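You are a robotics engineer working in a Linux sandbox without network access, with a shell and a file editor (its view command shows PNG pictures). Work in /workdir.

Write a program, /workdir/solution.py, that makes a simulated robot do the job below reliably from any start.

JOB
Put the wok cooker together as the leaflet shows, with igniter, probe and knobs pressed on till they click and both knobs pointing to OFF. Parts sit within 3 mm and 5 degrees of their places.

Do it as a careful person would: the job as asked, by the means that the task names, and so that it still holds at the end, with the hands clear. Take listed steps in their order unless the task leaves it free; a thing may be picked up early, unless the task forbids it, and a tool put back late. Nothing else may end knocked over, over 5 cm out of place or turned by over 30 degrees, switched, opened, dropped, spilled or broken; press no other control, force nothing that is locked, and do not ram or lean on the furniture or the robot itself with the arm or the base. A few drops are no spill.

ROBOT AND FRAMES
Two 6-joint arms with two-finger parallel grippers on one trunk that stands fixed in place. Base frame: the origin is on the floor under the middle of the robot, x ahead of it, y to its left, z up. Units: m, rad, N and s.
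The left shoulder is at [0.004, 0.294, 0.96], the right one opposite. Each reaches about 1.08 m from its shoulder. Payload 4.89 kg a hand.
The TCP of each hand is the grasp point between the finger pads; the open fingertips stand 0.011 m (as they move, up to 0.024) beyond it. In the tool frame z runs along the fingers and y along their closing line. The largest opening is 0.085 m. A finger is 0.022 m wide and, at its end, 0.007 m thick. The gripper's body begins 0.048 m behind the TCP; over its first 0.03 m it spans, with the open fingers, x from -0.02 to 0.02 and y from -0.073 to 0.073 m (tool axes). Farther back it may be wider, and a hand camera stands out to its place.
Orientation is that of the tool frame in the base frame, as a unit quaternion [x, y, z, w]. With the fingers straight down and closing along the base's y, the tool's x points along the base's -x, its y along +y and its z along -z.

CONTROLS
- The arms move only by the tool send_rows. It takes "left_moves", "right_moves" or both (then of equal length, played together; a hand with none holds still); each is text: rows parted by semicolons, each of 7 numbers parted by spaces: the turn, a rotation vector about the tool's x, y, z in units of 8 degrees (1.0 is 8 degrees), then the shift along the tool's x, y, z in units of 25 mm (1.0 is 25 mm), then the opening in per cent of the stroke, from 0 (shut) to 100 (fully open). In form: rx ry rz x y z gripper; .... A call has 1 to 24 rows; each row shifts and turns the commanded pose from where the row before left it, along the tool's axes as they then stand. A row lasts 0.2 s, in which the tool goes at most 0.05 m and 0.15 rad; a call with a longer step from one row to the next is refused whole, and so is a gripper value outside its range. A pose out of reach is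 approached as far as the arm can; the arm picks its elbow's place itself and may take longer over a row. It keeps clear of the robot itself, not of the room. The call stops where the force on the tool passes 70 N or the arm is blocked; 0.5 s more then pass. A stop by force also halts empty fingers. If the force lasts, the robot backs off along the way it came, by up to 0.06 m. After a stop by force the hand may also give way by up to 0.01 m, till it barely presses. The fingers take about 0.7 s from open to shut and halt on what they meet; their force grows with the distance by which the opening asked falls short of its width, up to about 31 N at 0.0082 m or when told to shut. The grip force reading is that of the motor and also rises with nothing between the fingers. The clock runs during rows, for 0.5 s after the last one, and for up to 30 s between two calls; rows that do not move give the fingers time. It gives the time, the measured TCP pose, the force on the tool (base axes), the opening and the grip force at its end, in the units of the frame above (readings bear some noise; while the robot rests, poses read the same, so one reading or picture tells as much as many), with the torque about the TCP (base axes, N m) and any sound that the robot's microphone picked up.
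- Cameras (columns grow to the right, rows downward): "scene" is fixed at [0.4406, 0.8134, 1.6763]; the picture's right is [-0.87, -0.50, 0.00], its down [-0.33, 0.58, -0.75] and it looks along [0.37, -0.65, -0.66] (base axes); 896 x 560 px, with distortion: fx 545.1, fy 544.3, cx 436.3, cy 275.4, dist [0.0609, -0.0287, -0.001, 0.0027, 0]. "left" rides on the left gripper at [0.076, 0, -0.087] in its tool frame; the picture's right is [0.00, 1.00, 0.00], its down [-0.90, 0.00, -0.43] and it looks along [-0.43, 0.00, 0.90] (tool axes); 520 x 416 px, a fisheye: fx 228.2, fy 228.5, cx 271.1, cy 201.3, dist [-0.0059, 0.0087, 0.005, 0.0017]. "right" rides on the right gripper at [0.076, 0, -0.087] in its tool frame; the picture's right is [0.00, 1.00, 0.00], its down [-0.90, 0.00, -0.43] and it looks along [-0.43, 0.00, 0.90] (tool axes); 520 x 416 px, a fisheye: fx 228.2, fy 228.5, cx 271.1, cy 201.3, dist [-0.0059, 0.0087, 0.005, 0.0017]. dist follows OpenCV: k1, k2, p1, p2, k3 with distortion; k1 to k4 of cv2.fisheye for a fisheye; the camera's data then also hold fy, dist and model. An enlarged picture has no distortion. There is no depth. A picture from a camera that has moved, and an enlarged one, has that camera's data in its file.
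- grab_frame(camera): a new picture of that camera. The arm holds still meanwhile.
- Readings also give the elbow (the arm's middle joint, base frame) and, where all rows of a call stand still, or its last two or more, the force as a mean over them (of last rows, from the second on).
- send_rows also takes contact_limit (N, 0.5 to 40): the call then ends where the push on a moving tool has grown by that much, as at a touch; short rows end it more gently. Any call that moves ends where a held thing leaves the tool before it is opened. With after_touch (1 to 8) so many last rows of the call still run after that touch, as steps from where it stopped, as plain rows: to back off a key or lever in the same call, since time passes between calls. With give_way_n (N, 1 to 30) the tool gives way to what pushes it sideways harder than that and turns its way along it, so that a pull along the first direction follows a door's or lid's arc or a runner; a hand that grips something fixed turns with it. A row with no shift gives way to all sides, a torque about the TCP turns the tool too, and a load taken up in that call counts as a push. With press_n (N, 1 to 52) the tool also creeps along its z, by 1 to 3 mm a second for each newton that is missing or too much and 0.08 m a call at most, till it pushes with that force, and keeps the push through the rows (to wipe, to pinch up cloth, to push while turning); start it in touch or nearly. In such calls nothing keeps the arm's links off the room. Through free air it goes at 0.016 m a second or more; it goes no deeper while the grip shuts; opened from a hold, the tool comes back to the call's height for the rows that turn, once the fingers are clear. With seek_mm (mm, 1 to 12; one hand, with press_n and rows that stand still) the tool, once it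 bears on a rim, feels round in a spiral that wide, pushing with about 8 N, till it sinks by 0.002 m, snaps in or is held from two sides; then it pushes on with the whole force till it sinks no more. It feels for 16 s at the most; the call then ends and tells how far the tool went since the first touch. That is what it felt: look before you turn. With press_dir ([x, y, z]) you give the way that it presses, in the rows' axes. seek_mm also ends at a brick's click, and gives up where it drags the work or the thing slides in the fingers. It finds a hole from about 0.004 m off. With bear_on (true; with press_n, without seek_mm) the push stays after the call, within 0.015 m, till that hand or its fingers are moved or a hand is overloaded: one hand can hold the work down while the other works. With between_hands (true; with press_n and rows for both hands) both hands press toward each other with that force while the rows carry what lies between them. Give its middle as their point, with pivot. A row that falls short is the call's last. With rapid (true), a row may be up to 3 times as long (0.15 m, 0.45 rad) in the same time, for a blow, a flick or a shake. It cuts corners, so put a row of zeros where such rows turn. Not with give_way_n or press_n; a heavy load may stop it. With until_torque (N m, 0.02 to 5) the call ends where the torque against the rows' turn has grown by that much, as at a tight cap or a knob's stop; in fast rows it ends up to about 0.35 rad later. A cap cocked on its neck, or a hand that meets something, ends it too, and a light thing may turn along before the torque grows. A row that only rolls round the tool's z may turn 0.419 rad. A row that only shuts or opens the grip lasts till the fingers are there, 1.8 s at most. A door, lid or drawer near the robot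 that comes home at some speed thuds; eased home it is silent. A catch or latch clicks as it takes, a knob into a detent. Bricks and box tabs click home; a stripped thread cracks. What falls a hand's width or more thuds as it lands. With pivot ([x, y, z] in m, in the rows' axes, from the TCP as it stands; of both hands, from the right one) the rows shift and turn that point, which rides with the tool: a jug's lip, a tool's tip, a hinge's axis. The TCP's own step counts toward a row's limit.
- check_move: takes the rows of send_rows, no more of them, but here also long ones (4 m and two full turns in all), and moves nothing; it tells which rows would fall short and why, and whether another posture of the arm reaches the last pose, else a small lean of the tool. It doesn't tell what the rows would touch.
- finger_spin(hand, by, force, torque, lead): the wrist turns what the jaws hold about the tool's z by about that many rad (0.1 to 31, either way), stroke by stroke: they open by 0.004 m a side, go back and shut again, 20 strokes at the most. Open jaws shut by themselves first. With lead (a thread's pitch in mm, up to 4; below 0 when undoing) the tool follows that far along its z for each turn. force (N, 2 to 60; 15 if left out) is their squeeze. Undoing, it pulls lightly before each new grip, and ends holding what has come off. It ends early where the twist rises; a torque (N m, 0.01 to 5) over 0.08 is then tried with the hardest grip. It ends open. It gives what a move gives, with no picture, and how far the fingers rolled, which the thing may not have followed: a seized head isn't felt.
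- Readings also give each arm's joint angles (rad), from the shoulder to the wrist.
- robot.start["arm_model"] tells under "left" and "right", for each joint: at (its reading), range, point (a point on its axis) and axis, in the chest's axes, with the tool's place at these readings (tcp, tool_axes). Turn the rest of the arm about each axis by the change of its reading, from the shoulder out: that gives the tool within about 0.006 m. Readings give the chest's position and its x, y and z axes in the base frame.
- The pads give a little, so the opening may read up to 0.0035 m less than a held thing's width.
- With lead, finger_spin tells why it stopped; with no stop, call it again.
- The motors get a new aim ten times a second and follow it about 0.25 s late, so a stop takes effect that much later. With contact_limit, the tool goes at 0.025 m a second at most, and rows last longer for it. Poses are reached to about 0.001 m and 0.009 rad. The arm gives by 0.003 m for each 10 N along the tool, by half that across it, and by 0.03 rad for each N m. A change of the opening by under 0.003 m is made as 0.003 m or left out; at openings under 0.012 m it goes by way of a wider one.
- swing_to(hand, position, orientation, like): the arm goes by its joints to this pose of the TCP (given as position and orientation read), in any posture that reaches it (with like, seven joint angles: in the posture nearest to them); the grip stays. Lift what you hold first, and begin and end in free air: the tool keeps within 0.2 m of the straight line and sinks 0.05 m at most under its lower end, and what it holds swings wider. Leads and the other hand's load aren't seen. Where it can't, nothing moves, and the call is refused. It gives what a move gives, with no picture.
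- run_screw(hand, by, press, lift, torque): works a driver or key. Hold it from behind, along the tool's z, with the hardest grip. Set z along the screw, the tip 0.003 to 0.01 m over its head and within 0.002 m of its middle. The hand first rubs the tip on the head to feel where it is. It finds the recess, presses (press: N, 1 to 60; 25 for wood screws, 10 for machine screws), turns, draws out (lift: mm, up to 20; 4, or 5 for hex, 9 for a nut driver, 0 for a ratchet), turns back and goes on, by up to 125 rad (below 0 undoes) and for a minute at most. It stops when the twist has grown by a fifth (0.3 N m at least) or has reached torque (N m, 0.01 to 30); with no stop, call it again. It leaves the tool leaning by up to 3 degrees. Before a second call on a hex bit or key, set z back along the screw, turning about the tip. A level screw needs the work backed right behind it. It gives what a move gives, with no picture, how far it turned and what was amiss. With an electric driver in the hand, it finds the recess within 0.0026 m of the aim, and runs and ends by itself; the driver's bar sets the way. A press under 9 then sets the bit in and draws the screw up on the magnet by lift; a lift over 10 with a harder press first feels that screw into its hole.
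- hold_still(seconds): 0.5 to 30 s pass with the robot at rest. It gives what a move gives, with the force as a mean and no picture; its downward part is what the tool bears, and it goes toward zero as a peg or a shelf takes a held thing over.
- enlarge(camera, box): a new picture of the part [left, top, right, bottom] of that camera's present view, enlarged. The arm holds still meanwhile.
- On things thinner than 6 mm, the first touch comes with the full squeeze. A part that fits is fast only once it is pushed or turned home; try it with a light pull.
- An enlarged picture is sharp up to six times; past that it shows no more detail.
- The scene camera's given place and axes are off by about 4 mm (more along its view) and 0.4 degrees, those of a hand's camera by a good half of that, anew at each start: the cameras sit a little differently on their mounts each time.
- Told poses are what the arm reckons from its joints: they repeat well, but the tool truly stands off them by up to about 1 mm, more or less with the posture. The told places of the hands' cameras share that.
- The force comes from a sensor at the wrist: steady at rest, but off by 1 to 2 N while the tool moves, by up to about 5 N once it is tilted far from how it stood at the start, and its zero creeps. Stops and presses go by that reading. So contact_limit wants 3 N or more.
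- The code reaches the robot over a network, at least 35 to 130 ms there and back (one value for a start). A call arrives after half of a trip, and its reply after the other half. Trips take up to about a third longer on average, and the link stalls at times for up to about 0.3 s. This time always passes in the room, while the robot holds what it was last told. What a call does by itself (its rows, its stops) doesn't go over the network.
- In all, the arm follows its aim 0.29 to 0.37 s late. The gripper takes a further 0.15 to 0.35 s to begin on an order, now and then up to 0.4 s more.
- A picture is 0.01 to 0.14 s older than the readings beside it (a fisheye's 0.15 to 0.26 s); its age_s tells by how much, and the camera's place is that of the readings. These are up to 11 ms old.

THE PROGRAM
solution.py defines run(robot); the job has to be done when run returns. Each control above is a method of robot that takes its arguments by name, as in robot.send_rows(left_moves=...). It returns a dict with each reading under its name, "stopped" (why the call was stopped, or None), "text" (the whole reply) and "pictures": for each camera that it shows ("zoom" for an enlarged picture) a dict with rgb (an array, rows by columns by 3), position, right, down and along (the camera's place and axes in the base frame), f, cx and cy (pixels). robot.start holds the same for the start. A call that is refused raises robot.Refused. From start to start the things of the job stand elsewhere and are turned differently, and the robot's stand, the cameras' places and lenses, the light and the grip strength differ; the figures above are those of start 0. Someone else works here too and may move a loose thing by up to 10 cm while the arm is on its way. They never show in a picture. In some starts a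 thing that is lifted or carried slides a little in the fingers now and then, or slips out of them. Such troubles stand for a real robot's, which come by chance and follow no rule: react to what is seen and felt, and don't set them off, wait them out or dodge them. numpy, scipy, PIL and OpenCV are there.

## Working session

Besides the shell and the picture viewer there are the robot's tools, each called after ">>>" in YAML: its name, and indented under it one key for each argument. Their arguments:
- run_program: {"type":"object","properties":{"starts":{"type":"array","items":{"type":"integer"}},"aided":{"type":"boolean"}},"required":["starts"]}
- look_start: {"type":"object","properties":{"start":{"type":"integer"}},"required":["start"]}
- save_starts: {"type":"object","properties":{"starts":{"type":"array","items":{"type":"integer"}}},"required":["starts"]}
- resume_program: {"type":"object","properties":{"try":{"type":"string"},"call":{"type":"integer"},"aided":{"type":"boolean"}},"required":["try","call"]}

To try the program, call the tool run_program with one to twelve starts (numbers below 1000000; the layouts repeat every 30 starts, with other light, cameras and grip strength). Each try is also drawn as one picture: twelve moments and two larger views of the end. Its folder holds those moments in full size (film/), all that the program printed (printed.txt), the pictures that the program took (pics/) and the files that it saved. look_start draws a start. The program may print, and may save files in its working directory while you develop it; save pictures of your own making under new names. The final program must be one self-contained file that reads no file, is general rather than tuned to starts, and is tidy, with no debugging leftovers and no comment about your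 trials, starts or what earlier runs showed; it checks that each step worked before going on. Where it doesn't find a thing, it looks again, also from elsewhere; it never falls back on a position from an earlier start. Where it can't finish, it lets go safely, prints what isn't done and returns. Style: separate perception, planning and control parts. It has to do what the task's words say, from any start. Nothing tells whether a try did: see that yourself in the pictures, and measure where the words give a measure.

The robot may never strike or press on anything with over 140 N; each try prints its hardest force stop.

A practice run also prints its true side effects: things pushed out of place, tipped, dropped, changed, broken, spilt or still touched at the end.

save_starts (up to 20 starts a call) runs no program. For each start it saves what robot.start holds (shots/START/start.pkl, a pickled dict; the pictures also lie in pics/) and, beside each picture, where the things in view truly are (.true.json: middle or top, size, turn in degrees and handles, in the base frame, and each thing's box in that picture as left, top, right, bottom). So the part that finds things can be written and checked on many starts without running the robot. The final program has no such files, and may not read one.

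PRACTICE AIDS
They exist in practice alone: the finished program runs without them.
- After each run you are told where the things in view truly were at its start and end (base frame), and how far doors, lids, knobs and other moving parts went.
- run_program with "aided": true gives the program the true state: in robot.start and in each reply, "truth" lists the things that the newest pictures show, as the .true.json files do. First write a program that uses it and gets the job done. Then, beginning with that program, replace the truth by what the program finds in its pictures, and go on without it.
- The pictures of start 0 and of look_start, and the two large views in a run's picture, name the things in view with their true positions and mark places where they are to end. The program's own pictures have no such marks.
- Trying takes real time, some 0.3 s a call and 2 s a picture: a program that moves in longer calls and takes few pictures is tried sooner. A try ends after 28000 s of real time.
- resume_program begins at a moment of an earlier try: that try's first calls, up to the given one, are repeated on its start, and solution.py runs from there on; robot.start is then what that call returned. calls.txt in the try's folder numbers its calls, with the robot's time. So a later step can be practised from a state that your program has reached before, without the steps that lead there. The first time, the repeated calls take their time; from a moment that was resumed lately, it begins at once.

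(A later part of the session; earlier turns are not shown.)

```bash
cd /workdir; cat src/60_job.py
```

```text
# ======================================================================================
# The job: looking for things, handling them, and going through the leaflet
# ======================================================================================

class Lookout:
    """Keeps the scene up to date by looking at it."""

    SURVEY_SIGHTS = ((0, 90), (-70, 58), (0, 52), (70, 58))  # azimuth and elevation in degrees
    CLOSE_SIGHTS = ((-55, 62), (0, 88), (55, 62))
    CHECK_SIGHTS = ((-50, 56), (50, 56))
    BOARD_LOADS = ([DRIP_BOWL, LARGE_CROWN, SMALL_CROWN, PROBE, IGNITER],
                   [FLAME_RING, FLAME_CAP] + 4 * [FINGER] + 2 * [GAS_KNOB])

    def __init__(self, rig, scene):
        self.rig, self.scene = rig, scene
        self.traces = []  # places where parts went missing
        self.hunts_in_vain = 0

    def side_middle(self, sign):
        return self.scene.middle + [-0.08, 0.33 * sign, -0.045]

    def settle_cooker(self, first_view):
        scene = self.scene
        views = [first_view] + self.rig.views_of(scene.middle, 0.19, 0.3, [(-10, 65)])
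        fit = fit_pose(COOKER, scene.cooker, views, np.array([6, 3, 2, 1]) * MM, (0.02, (0.002, 0.002, 0.1)), density=200)
        dev_fit("cooker", COOKER, fit, views)  #DEV
        scene.cooker = fit.pose

    def survey(self, sign):
        """Look over the counter on one side of the cooker for the board there and the parts that belong to it."""
        scene = self.scene
        corners = scene.middle + np.array([(-0.28, 0.1 * sign, 0), (0.2, 0.62 * sign, 0)])
        low, high = corners.min(0), corners.max(0)
        views = self.rig.views_of(self.side_middle(sign), 0.24, 0.4, [(sign * a, e) for a, e in self.SURVEY_SIGHTS])
        board = find_board(scene, views, low, high) if len(views) > 1 else None
        if board:
            scene.boards[board[0]] = board[1].pose
            missing = scene.missing()
            wanted = [kind for kind in dict.fromkeys(self.BOARD_LOADS[BOARDS.index(board[0])])
                      for _ in range(missing.count(kind))]
            search = Search(scene, views, low, high, (scene.counter, scene.counter + BOARD_HEIGHT))
            dev_found("left" if sign > 0 else "right", search.find(wanted, SUSPECT_MERIT), views, scene)  #DEV
            self.confirm(search, wanted, scene.loose())

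    def confirm(self, search, wanted, found):
        """Take a close look at doubtful finds, and search the same views again in place of those that prove false."""
        for _ in range(3):
            doubtful = [part for part in found if part.merit < SURE_MERIT and not part.inspected]
            for part in doubtful:
                if part in self.scene.parts and not self.inspect(part):
                    search.decoys.append((part.kind, part.middle))
            wanted = [kind for kind in self.scene.missing() if kind in wanted]
            if not doubtful or not wanted:
                break
            found = search.find(wanted, SUSPECT_MERIT)

    def inspect(self, part):
        """Find a part anew from close by; gives whether one of its kind is there. If not, it is dropped from the scene."""
        scene, middle, radius = self.scene, part.middle, part.kind.shape.radius + 0.035
        views = self.rig.views_of(middle, radius, 0.2, self.CLOSE_SIGHTS)
        if len(views) < 2:
            part.inspected = True
            return True
        scene.parts.remove(part)
        low, high = middle - radius, middle + radius
        found = Search(scene, views, low, high, scene.levels(low, high), [part]).find([part.kind], CLOSE_MERIT)
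        for new in found:
            new.inspected = True
            if new.kind.shape is PLUG and new.pose[2, 2] < 0.8:
                new.pose = tip_settled(scene, new, views)
        dev_found("inspect", found, views, scene)  #DEV
        if not found:
            self.traces.append(middle)
        return bool(found)

    def lose(self, part, place):
        self.scene.parts.remove(part)
        self.traces.append(place)

    def comb(self, centre, radius, sights):
        """Search a region for all missing parts; known ones that are not where they were are missing too."""
        scene = self.scene
        views = self.rig.views_of(centre, radius, 0.16 + radius, sights)
        if len(views) < 2:
            return
        for part in scene.loose():
            if np.abs(part.middle - centre)[:2].max() < 0.8 * radius and refit_resting(scene, part, views).contour < 0.2:
                scene.parts.remove(part)
        low, high, wanted = centre - 1.1 * radius, centre + 1.1 * radius, scene.missing()
        search = Search(scene, views, low, high, scene.levels(low, high))
        found = search.find(wanted, SUSPECT_MERIT)
        dev_found("comb", found, views, scene)  #DEV
        self.confirm(search, wanted, found)

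    def hunt(self):
        """Look for missing parts, first where they went missing, then all over the counter and the cooker."""
        scene = self.scene
        traces, self.traces = self.traces, []
        regions = [(place * [1, 1, 0] + min(place[2], scene.cooker[2, 3]) * UP, 0.14) for place in traces[::-1][:2]]
        wide = [(self.side_middle(sign), 0.26) for sign in (1, -1)] + [(scene.middle + [-0.06, 0, 0], 0.23)]
        near = [(self.side_middle(sign) + [x, y, 0], 0.14) for sign in (1, -1) for x in (-0.1, 0.1) for y in (-0.12, 0.12)]
        lead = regions[0][0] if regions else self.side_middle(1 if set(scene.missing()) & set(self.BOARD_LOADS[0]) else -1)
        for group in (wide, near):
            regions += sorted(group, key=lambda region: np.linalg.norm(region[0] - lead))
        for centre, radius in regions:
            if scene.missing():
                self.comb(centre, radius, ((-45, 60), (0, 88), (45, 60)) + ((0, 48),) * (radius > 0.2))
        self.traces = []
        self.hunts_in_vain += bool(scene.missing())

    def check(self, parts):
        """Look from two sides whether seated parts sit right; gives those that do not."""
        scene = self.scene
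        centre = np.mean([part.middle for part in parts], axis=0)
        radius = max(np.linalg.norm(part.middle - centre) + part.kind.shape.radius for part in parts) + 0.025
        views = self.rig.views_of(centre, radius, 0.15 + 0.7 * radius, self.CHECK_SIGHTS)
        if not views:
            return []
        dev_fit("cooker check", COOKER, Fit(scene.cooker, 0, 0, 0), views, scene.cooker)  #DEV
        views, wrong = [registered(scene, view, centre, parts) for view in views], []
        for part in parts:
            target = nearest_equivalent(part.kind, scene.cooker @ part.seat.place, part.pose)
            fit = fit_seated(scene, part, target, views)
            dev_fit("check " + part.kind.name, part.kind.shape, fit, views, target)  #DEV
            distance, angle = mismatch(part.kind, fit.pose, target)
            marked = not part.kind.spots or spot_match(part.kind.spots, fit.pose[None], views, 1.5 * MM)[0] > 0.3
            if fit.contour < 0.25 or distance > 2.6 * MM or angle > 4.3 * DEG or not marked:
                wrong.append(part)
        return wrong


class Handler:
    """Carries one part at a time."""

    def __init__(self, rig, scene, lookout):
        self.rig, self.scene, self.lookout, self.planner = rig, scene, lookout, rig.planner

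    def carry(self, move):
        """Make a planned move; after any trouble the hand is empty and the scene is brought up to date."""
        arm = self.rig.arms[move.side]
        try:
            self.pick_up(arm, move)
            self.put_down(arm, move, move.target, move.seat)
        except Trouble:
            self.planner.setbacks.append((move.part.kind, arm.side, move.source @ move.grip.tool))
            if self.rig.load:
                self.give_back(arm, move)
            raise

    def close_in(self, arm, part, tool, opening):
        """Bring the hand before a part and sight it; gives the tool pose, put right for where the part is seen."""
        roomy = np.isfinite(self.planner.crowding(backed_off(tool)[None], STROKE, self.scene.things())[0])
        arm.opening = STROKE if roomy else opening
        self.rig.travel(arm, backed_off(tool))
        view = arm.look(part.middle, part.kind.shape.radius + 0.015)
        fit = refit_resting(self.scene, part, [view])
        dev_fit("pick " + part.kind.name, part.kind.shape, fit, [view], part.pose)  #DEV
        distance, angle = mismatch(part.kind, fit.pose, part.pose)
        if fit.contour < 0.3 or distance > 5 * MM or angle > 12 * DEG:
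            self.lookout.inspect(part)
            raise Trouble(f"the {part.kind.name} is not as it was seen")
        expected, part.pose = part.pose, nearest_equivalent(part.kind, fit.pose, part.pose)
        return part.pose @ inverse(expected) @ tool

    def nudge(self, nudge):
        arm, part, before = self.rig.arms[nudge.side], nudge.part, nudge.part.middle
        tool = self.close_in(arm, part, nudge.tool, nudge.opening)
        arm.set_opening(nudge.opening)
        arm.glide(backed_off(tool, 0.02))
        if arm.feel(backed_off(tool, -4 * MM * nudge.rolls), 12 * MM, 5) == nudge.rolls:
            dev_note(f"touch off {((arm.tool - tool)[:3, 3] * 1000).round(1)}")  #DEV
            start = shifted(arm.aim, -2.2 * MM * nudge.rolls * UP)
            arm.send(arm.line(start, 1 * MM) + arm.line(shifted(start, nudge.stroke), 2.5 * MM, start), True,
                     contact_limit=22 if nudge.rolls else 12)
            part.pose = shifted(part.pose, nudge.shift)
        arm.send(arm.line(shifted(backed_off(arm.aim, 8 * MM), -2 * MM * unit(nudge.stroke) * (not nudge.rolls)), 1.5 * MM))
        arm.glide(backed_off(arm.aim))
        dev_note(f"expected {part.middle.round(3)}")  #DEV
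        self.lookout.inspect(part)
        if any(other.kind is part.kind and np.linalg.norm(other.middle - before) < 4 * MM for other in self.scene.parts):
            self.planner.setbacks.append((part.kind, arm.side, tool))
            raise Trouble(f"the {part.kind.name} did not shift")

    def pick_up(self, arm, move):
        part, grip = move.part, move.grip
        part.pose = move.source
        tool = self.close_in(arm, part, part.pose @ grip.tool, grip.width + 2 * move.gap)
        arm.opening = grip.width + 2 * move.gap
        arm.glide(backed_off(tool, 0.035))
        if arm.feel(tool, 6 * MM) and np.linalg.norm(arm.tool[:3, 3] - tool[:3, 3]) > 3 * MM:
            self.withdraw(arm, part, f"the fingers met something at the {part.kind.name}")
        arm.set_opening(0)
        dev_note(f"grip {grip.width * 1000:.1f} reads {arm.width * 1000:.1f}")  #DEV
        if not self.holds(arm, grip):
            arm.set_opening(max(arm.width, grip.width) + 2 * move.gap)
            self.withdraw(arm, part, f"the grip on the {part.kind.name} failed")
        self.rig.load = part, centred_between_pads(inverse(arm.tool) @ part.pose, grip)
        arm.glide(shifted(arm.aim, LIFT * UP))

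    @staticmethod
    def holds(arm, grip):
        return arm.width > 1 * MM and abs(arm.width - grip.width) < 4 * MM

    def withdraw(self, arm, part, why):
        arm.glide(backed_off(arm.aim))
        self.lookout.inspect(part)
        raise Trouble(why)

    def line_up(self, arm, move, target, seat):
        """Sight the held part and its place, and bring it above that; gives the part's pose at the place."""
        part, held = self.rig.load
        kind = part.kind
        aside = 0.028 if seat and kind.shape.radius < 0.055 else 0
        self.rig.travel(arm, self.planner.sighting(arm.side, target @ inverse(held), arm.width, self.rig.load, aside))
        if not self.holds(arm, move.grip):
            raise Trouble(f"the {kind.name} has left the hand")
        middles = apply(np.array([arm.tool @ held, target]), kind.shape.middle[None])[:, 0]
        view = arm.look(middles.mean(0), max(kind.shape.radius + 0.03, 0.065))
        fit = fit_held(kind, held, view)
        dev_fit("held " + kind.name, kind.shape, fit, [view], arm.tool @ held)  #DEV
        part.pose = nearest_equivalent(kind, fit.pose, arm.tool @ held)
        held = inverse(arm.tool) @ part.pose
        self.rig.load = part, held
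        if seat:
            assembly = fit_assembly(self.scene, [view], target[:3, 3])
            dev_fit("assembly", COOKER, assembly, [view], self.scene.cooker)  #DEV
            target = nearest_equivalent(kind, assembly.pose @ seat.place, target)
        above = shifted(target @ inverse(held), ((seat.entry if seat else 0) + 12) * MM * UP)
        level = shifted(above, (arm.aim[2, 3] - above[2, 3]) * UP)
        arm.follow(np.array([arm.aim] + arm.line(level, 0.005) + arm.line(above, 0.005, level)))
        return target

    def insert(self, arm, target, seat):
        """Lower the held part into its seat, and press it if it has to click; gives whether it found the way in."""
        goal, entry = target @ inverse(self.rig.load[1]), seat.entry * MM

        def left():
            dev_note(f"off {((arm.tool - goal)[:3, 3] * 1000).round(1)}")  #DEV
            return arm.tool[2, 3] - goal[2, 3] - seat.drop * MM

        arm.clicked, unloaded = False, arm.force
        arm.feel(shifted(goal, -5 * MM * UP), entry + 8 * MM, 9)
        if left() > (entry / 2 + 1 * MM if seat.clicks else 2.5 * MM):
            arm.seek()
        if left() > max(entry / 2 + seat.clicks * 1.5 * MM, 2.5 * MM):
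            return False
        if seat.clicks:
            arm.press(34, goal[2, 3] - 2.5 * MM, unloaded)
            if not arm.clicked:
                self.planner.setbacks.append((seat.kind, arm.side, goal))
                self.let_go(arm, shifted(target, 4 * MM * UP), None)
                raise Trouble(f"the {seat.kind.name} did not click")
        return True

    def put_down(self, arm, move, target, seat):
        part = move.part
        for _ in range(2):
            target = self.line_up(arm, move, target, seat)
            if not seat:
                arm.feel(shifted(target @ inverse(self.rig.load[1]), -6 * MM * UP), 12 * MM)
            if not seat or self.insert(arm, target, seat):
                break
            if not self.holds(arm, move.grip):
                raise Trouble(f"the {part.kind.name} has left the hand")
            arm.glide(shifted(arm.aim, (seat.entry + 12) * MM * UP))
        else:
            self.planner.setbacks.append((part.kind, arm.side, target @ move.grip.tool))
            raise Trouble(f"the {part.kind.name} did not go into its place")
        self.let_go(arm, target, seat)
        if seat and seat.clicks and not arm.clicked:
            part.seat = None

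    def let_go(self, arm, T, seat):
        """Open the hand on the held part, which then stands at pose T, and draw back."""
        part = self.rig.load[0]
        arm.set_opening(arm.width + 2 * NARROW_GAP + 1 * MM)
        part.pose, part.seat, part.inspected, self.rig.load = T, seat, False, None
        arm.glide(backed_off(arm.aim))

    def give_back(self, arm, move):
        """Put the held part back where it came from, or else down where it is; if it has fallen, note where."""
        try:
            if self.holds(arm, move.grip):
                self.put_down(arm, move, move.source, None)
        except Trouble:
            if self.rig.load and self.holds(arm, move.grip):
                arm.feel(shifted(arm.aim, (self.scene.counter - arm.aim[2, 3]) * UP), 0)
                self.let_go(arm, arm.tool @ self.rig.load[1], None)
        if self.rig.load:
            self.rig.load = None
            self.lookout.lose(move.part, arm.tool[:3, 3])
            arm.glide(shifted(arm.aim, LIFT * UP))


class Job:
    OVERVIEWS = ((0.62, 0.2, -10), (0.62, -0.1, -10), (0.55, 0.35, 10))  # x, y and heading (degrees) of the left hand

    def __init__(self, robot):
        self.arms = {side: Arm(robot, side) for side in ("left", "right")}
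        self.kinematics = {side: Kinematics(side, robot.start["chest position"]) for side in self.arms}
        self.scene = self.rig = self.lookout = self.handler = None

    def take_stock(self):
        """Find the cooker and the parts; gives whether the cooker is there."""
        arm = self.arms["left"]
        for x, y, heading in self.OVERVIEWS:
            arm.glide(pose(turn(UP * heading * DEG) @ turn(-EY * 15 * DEG) @ DOWN, [x, y, 1.27]))
            arm.calibrate()
            view = arm.look(apply(arm.tool, np.array([-0.03, 0, 0.3])), 0.3)
            fit = find_cooker(view, (0.94, 0.96, 0.98))
            if fit and fit.support > 0.42:
                break
        else:
            return False
        self.scene = Scene(fit.pose)
        self.rig = Rig(self.arms, Planner(self.scene, self.kinematics))
        self.lookout = Lookout(self.rig, self.scene)
        self.handler = Handler(self.rig, self.scene, self.lookout)
        self.rig.park(self.arms["right"])
        self.rig.active = arm
        self.lookout.settle_cooker(view)
        for sign in (-1, 1):
            self.lookout.survey(sign)
        self.lookout.traces.clear()
        return True

    def seated(self, step):
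        return [part for part in self.scene.parts if part.seat in step]

    def open_seats(self, step):
        return [seat for seat in step if not any(part.seat is seat for part in self.scene.parts)]

    def advance(self, seats):
        """Make one carry towards filling the seats; of seats alike, the farthest comes first."""
        def at_hand():
            return [part for part in self.scene.loose() if any(part.kind is seat.kind for seat in seats)]

        for part in at_hand():
            if not part.inspected and (part.kind.shape is PLUG or part.pose[2, 2] < 0.99):
                self.lookout.inspect(part)
        if self.scene.missing() and self.lookout.hunts_in_vain < 3:
            self.lookout.hunt()
            return
        if not at_hand():
            raise Trouble("a part was not found")
        seats = sorted(seats, key=lambda seat: -(self.scene.cooker @ seat.place)[0, 3])
        planner = self.rig.planner
        nudge = planner.best_nudge(at_hand())
        if nudge:
            dev_note(f"== nudge {nudge.part.kind.name} {nudge.side} {nudge.part.middle.round(3)} {(nudge.shift * 1000).round()} cost {nudge.cost:.1f}")  #DEV
            self.handler.nudge(nudge)
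            return
        move = seats[0].kind is FINGER and planner.best_move(at_hand(), seats[:1]) or planner.best_move(at_hand(), seats)
        if move is None:
            for part in at_hand():
                self.lookout.inspect(part)
            raise Trouble("no way was found to bring a part to its place")
        dev_move(move)  #DEV
        self.handler.carry(move)

    def complete(self, step):
        """Work at a step of the leaflet till it is seen to be done; gives whether it was."""
        for _ in range(4 * len(step) + 6):
            try:
                if self.open_seats(step):
                    self.advance(self.open_seats(step))
                    continue
                wrong = self.lookout.check(self.seated(step))
                if not wrong:
                    return True
                for part in wrong:
                    print(f"The {part.kind.name} does not sit right.")
                    part.seat = None
                    self.lookout.inspect(part)
            except Trouble as trouble:
                print(f"Trouble: {trouble}.")
        return False

    def run(self):
        if not self.take_stock():
            print("Not done: the cooker was not found.")
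            return
        done = all(self.complete(step) for step in LEAFLET + (LEAFLET[-2],))
        if self.rig.active:
            self.rig.park(self.rig.active)
        undone = [seat.kind.name for step in LEAFLET for seat in self.open_seats(step)]
        print("The cooker is assembled." if done else f"Not done: {', '.join(undone) or 'the last check'}.")


def run(robot):
    dev_run(robot, Job)  #DEV
    return  #DEV
    Job(robot).run()
```

```bash
cd /workdir; cat dev/mock.py; cat dev/hooks.py; cat dev/build.py; cat dev/lg.py
```

```text
"""smoke test of the job code with a kinematic robot and blank pictures replaced by survey pictures"""
import os; os.chdir('/tmp')
exec(open('/workdir/solution.py').read())
import pickle
st=pickle.load(open('/workdir/shots/0/start.pkl','rb'))
class Robot:
    class Refused(Exception): pass
    start=st
    def __init__(s):
        s.T={k:pose(Rotation.from_quat(st[k+'_orientation']).as_matrix(),st[k+'_position']) for k in('left','right')}; s.w={'left':STROKE,'right':STROKE}; s.t=0
        s.m={k:inverse(s.T[k])@camera_pose(st['pictures'][k]) for k in s.T}
    def reply(s):
        r=dict(clock=s.t,stopped=None,text='')
        for k in s.T: r.update({k+'_position':s.T[k][:3,3].copy(),k+'_orientation':Rotation.from_matrix(s.T[k][:3,:3]).as_quat(),k+'_opening':s.w[k],k+'_force':[0,0,0],k+'_ft_torque':[0,0,0]})
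        return r
    def send_rows(s,left_moves=None,right_moves=None,**kw):
        k='left' if left_moves else 'right'; rows=(left_moves or right_moves).split(';'); assert len(rows)<=24
        for r in rows:
            v=np.array(r.split(),float); assert np.linalg.norm(v[:3])*8*DEG<=.15 and np.linalg.norm(v[3:6])<=2 and 0<=v[6]<=100,v
            s.T[k]=s.T[k]@pose(turn(v[:3]*8*DEG),v[3:6]*.025); s.w[k]=v[6]*STROKE/100 or STATE.get('w',0); s.t+=.2
        s.t+=.6; r=s.reply(); r['stopped']='changed by as much' if kw.get('contact_limit')==5 else None; r['heard']='snap' if kw.get('contact_limit',0)>20 else ''; return r
    def hold_still(s,seconds): s.t+=seconds+.6; return s.reply()
    def enlarge(s,camera,box):
        C=s.T[camera]@s.m[camera]; f=228*520/(box[2]-box[0]); assert box[2]>box[0] and box[3]>box[1],box
        return dict(pictures=dict(zoom=dict(rgb=np.random.randint(90,110,(520,520,3),np.uint8),f=f,cx=260-((box[0]+box[2])/2-271)*f/228,cy=260-((box[1]+box[3])/2-201)*f/228,position=C[:3,3],right=C[:3,0],down=C[:3,1],along=C[:3,2])))
import glob,json,sys
exec(open('/workdir/dev/truth.py').read())
S=int(sys.argv[1]) if len(sys.argv)>1 else 1
sc,tr=truth_scene(S)
if os.path.exists(f'/workdir/dev/scenes/{S}.pkl'):
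    d=pickle.load(open(f'/workdir/dev/scenes/{S}.pkl','rb')); sc=Scene(shifted(d['cooker'],UP*(d['counter']+COOKER_HEIGHT-d['cooker'][2,3]))); sc.boards={BOARDS[i]:T for i,T in d['boards']}; sc.parts=[Part(globals()[k],T) for k,T,s in d['parts']]
calibrate_mount=lambda p,m:m
find_cooker=lambda v,h:Fit(sc.cooker,1,1,1)
_fp=fit_pose
def fit_pose(shape,T,*a,**k):
    if np.random.rand()<.05: _fp(shape,T,*a,**k)
    return Fit(k.get('prior',T) if k.get('prior') is not None else T,.9,.9,50)
find_board=lambda scene,views,low,high:(BOARDS[int(low[1]<sc.middle[1])],Fit(sc.boards[BOARDS[int(low[1]<sc.middle[1])]],1,1,1))
def _find(self,wanted,*a,**k):
    if self.hints: self.scene.parts.append(self.hints[0]); return [self.hints[0]]
    out=[]; wanted=list(wanted)
    for p in sc.parts:
        if p.kind in wanted and not any(p is q for q in self.scene.parts) and np.all(p.middle[:2]>self.low[:2]) and np.all(p.middle[:2]<self.high[:2]):
            wanted.remove(p.kind); p.merit=1.5; out.append(p); self.scene.parts.append(p)
    return out
Search.find=_find
_dm=dev_move
def dev_move(m): STATE['w']=m.grip.width; _dm(m)
spot_match=lambda *a:[1]
run(Robot())
# ---- development hooks
import pickle, time, traceback, os
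LOG=[]; TXT=open('log.txt','w'); STATE=dict(clock=0.0,truth=None,n=0)
np.set_printoptions(linewidth=200,suppress=True)
def dev_note(s):
    TXT.write(f"[{STATE['clock']:.0f}] {s}\n"); TXT.flush()
def dev_reply(arm,reply,options,n,miss):
    STATE['clock']=reply['clock']
    extra={k:v for k,v in reply.items() if not k.startswith(('left_','right_','chest','stopped')) and 'joints allow' not in k and 'first touch' not in k and k not in('text','pictures','clock','truth')}
    stop=reply['stopped'] or ''
    if 'changed by as much' in stop: stop='touch'
    if 'it sank and bears' in stop: stop='sank'
    if options.get('contact_limit',4)>4 or 'seek_mm' in options or stop or miss>0.003 or extra:
        dev_note(f"   {arm.side[0]} n{n} {'seek' if 'seek_mm' in options else options.get('contact_limit','')} miss {miss*1000:.1f} F{arm.force.round(0)} w{arm.width*1000:.1f} {stop} {extra or ''}")
    LOG.append(('reply',reply['clock'],reply['text']))
def dev_truth(reply):
    STATE['truth']=reply.get('truth')
def _pack(v):
    return dict(jpg=cv2.imencode('.png',v.rgb[...,::-1])[1].tobytes(),f=v.f,cx=v.centre[0],cy=v.centre[1],camera=v.camera,hand=v.hand,distance=v.distance)
_packed={}
def _views(views):
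    for v in views:
        if not hasattr(v,'pk'): v.pk=_pack(v)
    return [v.pk for v in views]
def _shape_name(shape):
    return [k for k,v in globals().items() if v is shape][0]
def _kind_name(kind):
    return [k for k,v in globals().items() if v is kind][0]
def _scene():
    sc=STATE['job'].scene
    seats=[s for step in LEAFLET for s in step]
    return dict(cooker=sc.cooker.copy(),counter=sc.counter,boards=[(BOARDS.index(b),T.copy()) for b,T in sc.boards.items()],parts=[(_kind_name(p.kind),p.pose.copy(),seats.index(p.seat) if p.seat else None) for p in sc.parts])
def dev_fit(name,shape,fit,views,was=None):
    s=f"#{len(LOG)} {name}: c{fit.contour:.2f} s{fit.support:.2f} n{fit.count}"
    if was is not None: s+=f" mv{((apply(fit.pose,shape.middle)-apply(was,shape.middle))*1000).round(1)} tn{np.degrees(turn_vector(fit.pose[:3,:3]@was[:3,:3].T)).round(1)}"
    if STATE['truth']:
        c=apply(fit.pose,shape.middle); key='body' if shape is COOKER else name.split()[-1]
        if shape is COOKER: c=apply(fit.pose,np.array([-0.0168,0,-0.017]))
        t=min((t for t in STATE['truth'] if 'centre' in t and key in t['name']),key=lambda t:np.linalg.norm(t['centre']-c),default=None)
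        if t: s+=f" | {((t['centre']-c)*1000).round(1)} t{t['tilt']}"
    dev_note(s); LOG.append(('fit',name,_shape_name(shape),fit.pose,was,_views(views),_scene(),STATE['truth']))
def dev_found(name,found,views,scene):
    dev_note(f"#{len(LOG)} {name}: "+' | '.join(f"{p.kind.name.split()[-1]} {p.merit:.2f} {p.middle.round(3)} t{np.degrees(np.arccos(min(1,p.pose[2,2]))):.0f}" for p in found))
    LOG.append(('found',name,_views(views),_scene()))
def dev_move(m):
    a,b=m.source@m.grip.tool,m.target@m.grip.tool
    dev_note(f"== {m.part.kind.name}{'' if m.seat else ' >>'} {m.side} cost {m.cost:.1f} tilt {np.degrees(np.arccos(min(1,-a[2,2]))):.0f}/{np.degrees(np.arccos(min(1,-b[2,2]))):.0f} gap {m.gap*1000:.0f} grip {m.part.kind.grips.index(m.grip) if False else [g is m.grip for g in m.part.kind.grips].index(True)}")
_print=print
def print(*a):
    _print(*a); dev_note('!! '+' '.join(map(str,a)))
def dev_run(robot,Job):
    t0=time.time()
    try:
        STATE['job']=job=Job(robot); job.run()
    except Exception:
        print(traceback.format_exc())
    pickle.dump(LOG,open('log.pkl','wb'))
    _print(f"clock {STATE['clock']:.0f} real {time.time()-t0:.0f} cpu {time.process_time():.0f}")
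import sys,glob
final='final' in sys.argv
src=''.join(open(f).read() for f in sorted(glob.glob('/workdir/src/*.py')))
if final: src=''.join(l for l in src.splitlines(True) if '#DEV' not in l)
else:
    src+='\n\n'+open('/workdir/dev/hooks.py').read()
    for extra in sys.argv[1:]: src+='\n\n'+(open(extra).read() if extra.endswith('.py') else extra)+'\n'
compile(src,'solution.py','exec'); open('/workdir/solution.py','w').write(src); print('built',len(src.splitlines()))
import sys,re
"""lg.py run_start [from to [regex]] : compact log"""
f=open(f'/workdir/runs/{sys.argv[1].replace("_","_start")}/log.txt').read().splitlines()
a,b=(float(sys.argv[2]),float(sys.argv[3])) if len(sys.argv)>3 else (0,1e9)
pat=sys.argv[4] if len(sys.argv)>4 else ''
out=[]
for l in f:
    m=re.match(r'\[(\d+)\]',l)
    if m and not a<=int(m.group(1))<=b: continue
    l=re.sub(r'\[ +','[',re.sub(r'  +',' ',l)); l=re.sub(r'(\d)\.( |\])',r'\1\2',l); l=re.sub(r'-0( |\])',r'0\1',l).replace(' ]',']').replace("{'heard': ",'{')
    for w in ('support ','flame ','drip ',' crown'): l=l.replace(w,'')
    if not re.search(pat,l): continue
    if re.match(r'\[\d+\] ([lr] n\d|off|grip)',l) and out and not pat: out[-1]+=' ;'+re.sub(r'^\[\d+\]( [lr] n\d+)?| miss \S+','',l).rstrip()
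    else: out.append(l[:200])
print('\n'.join(out))
```

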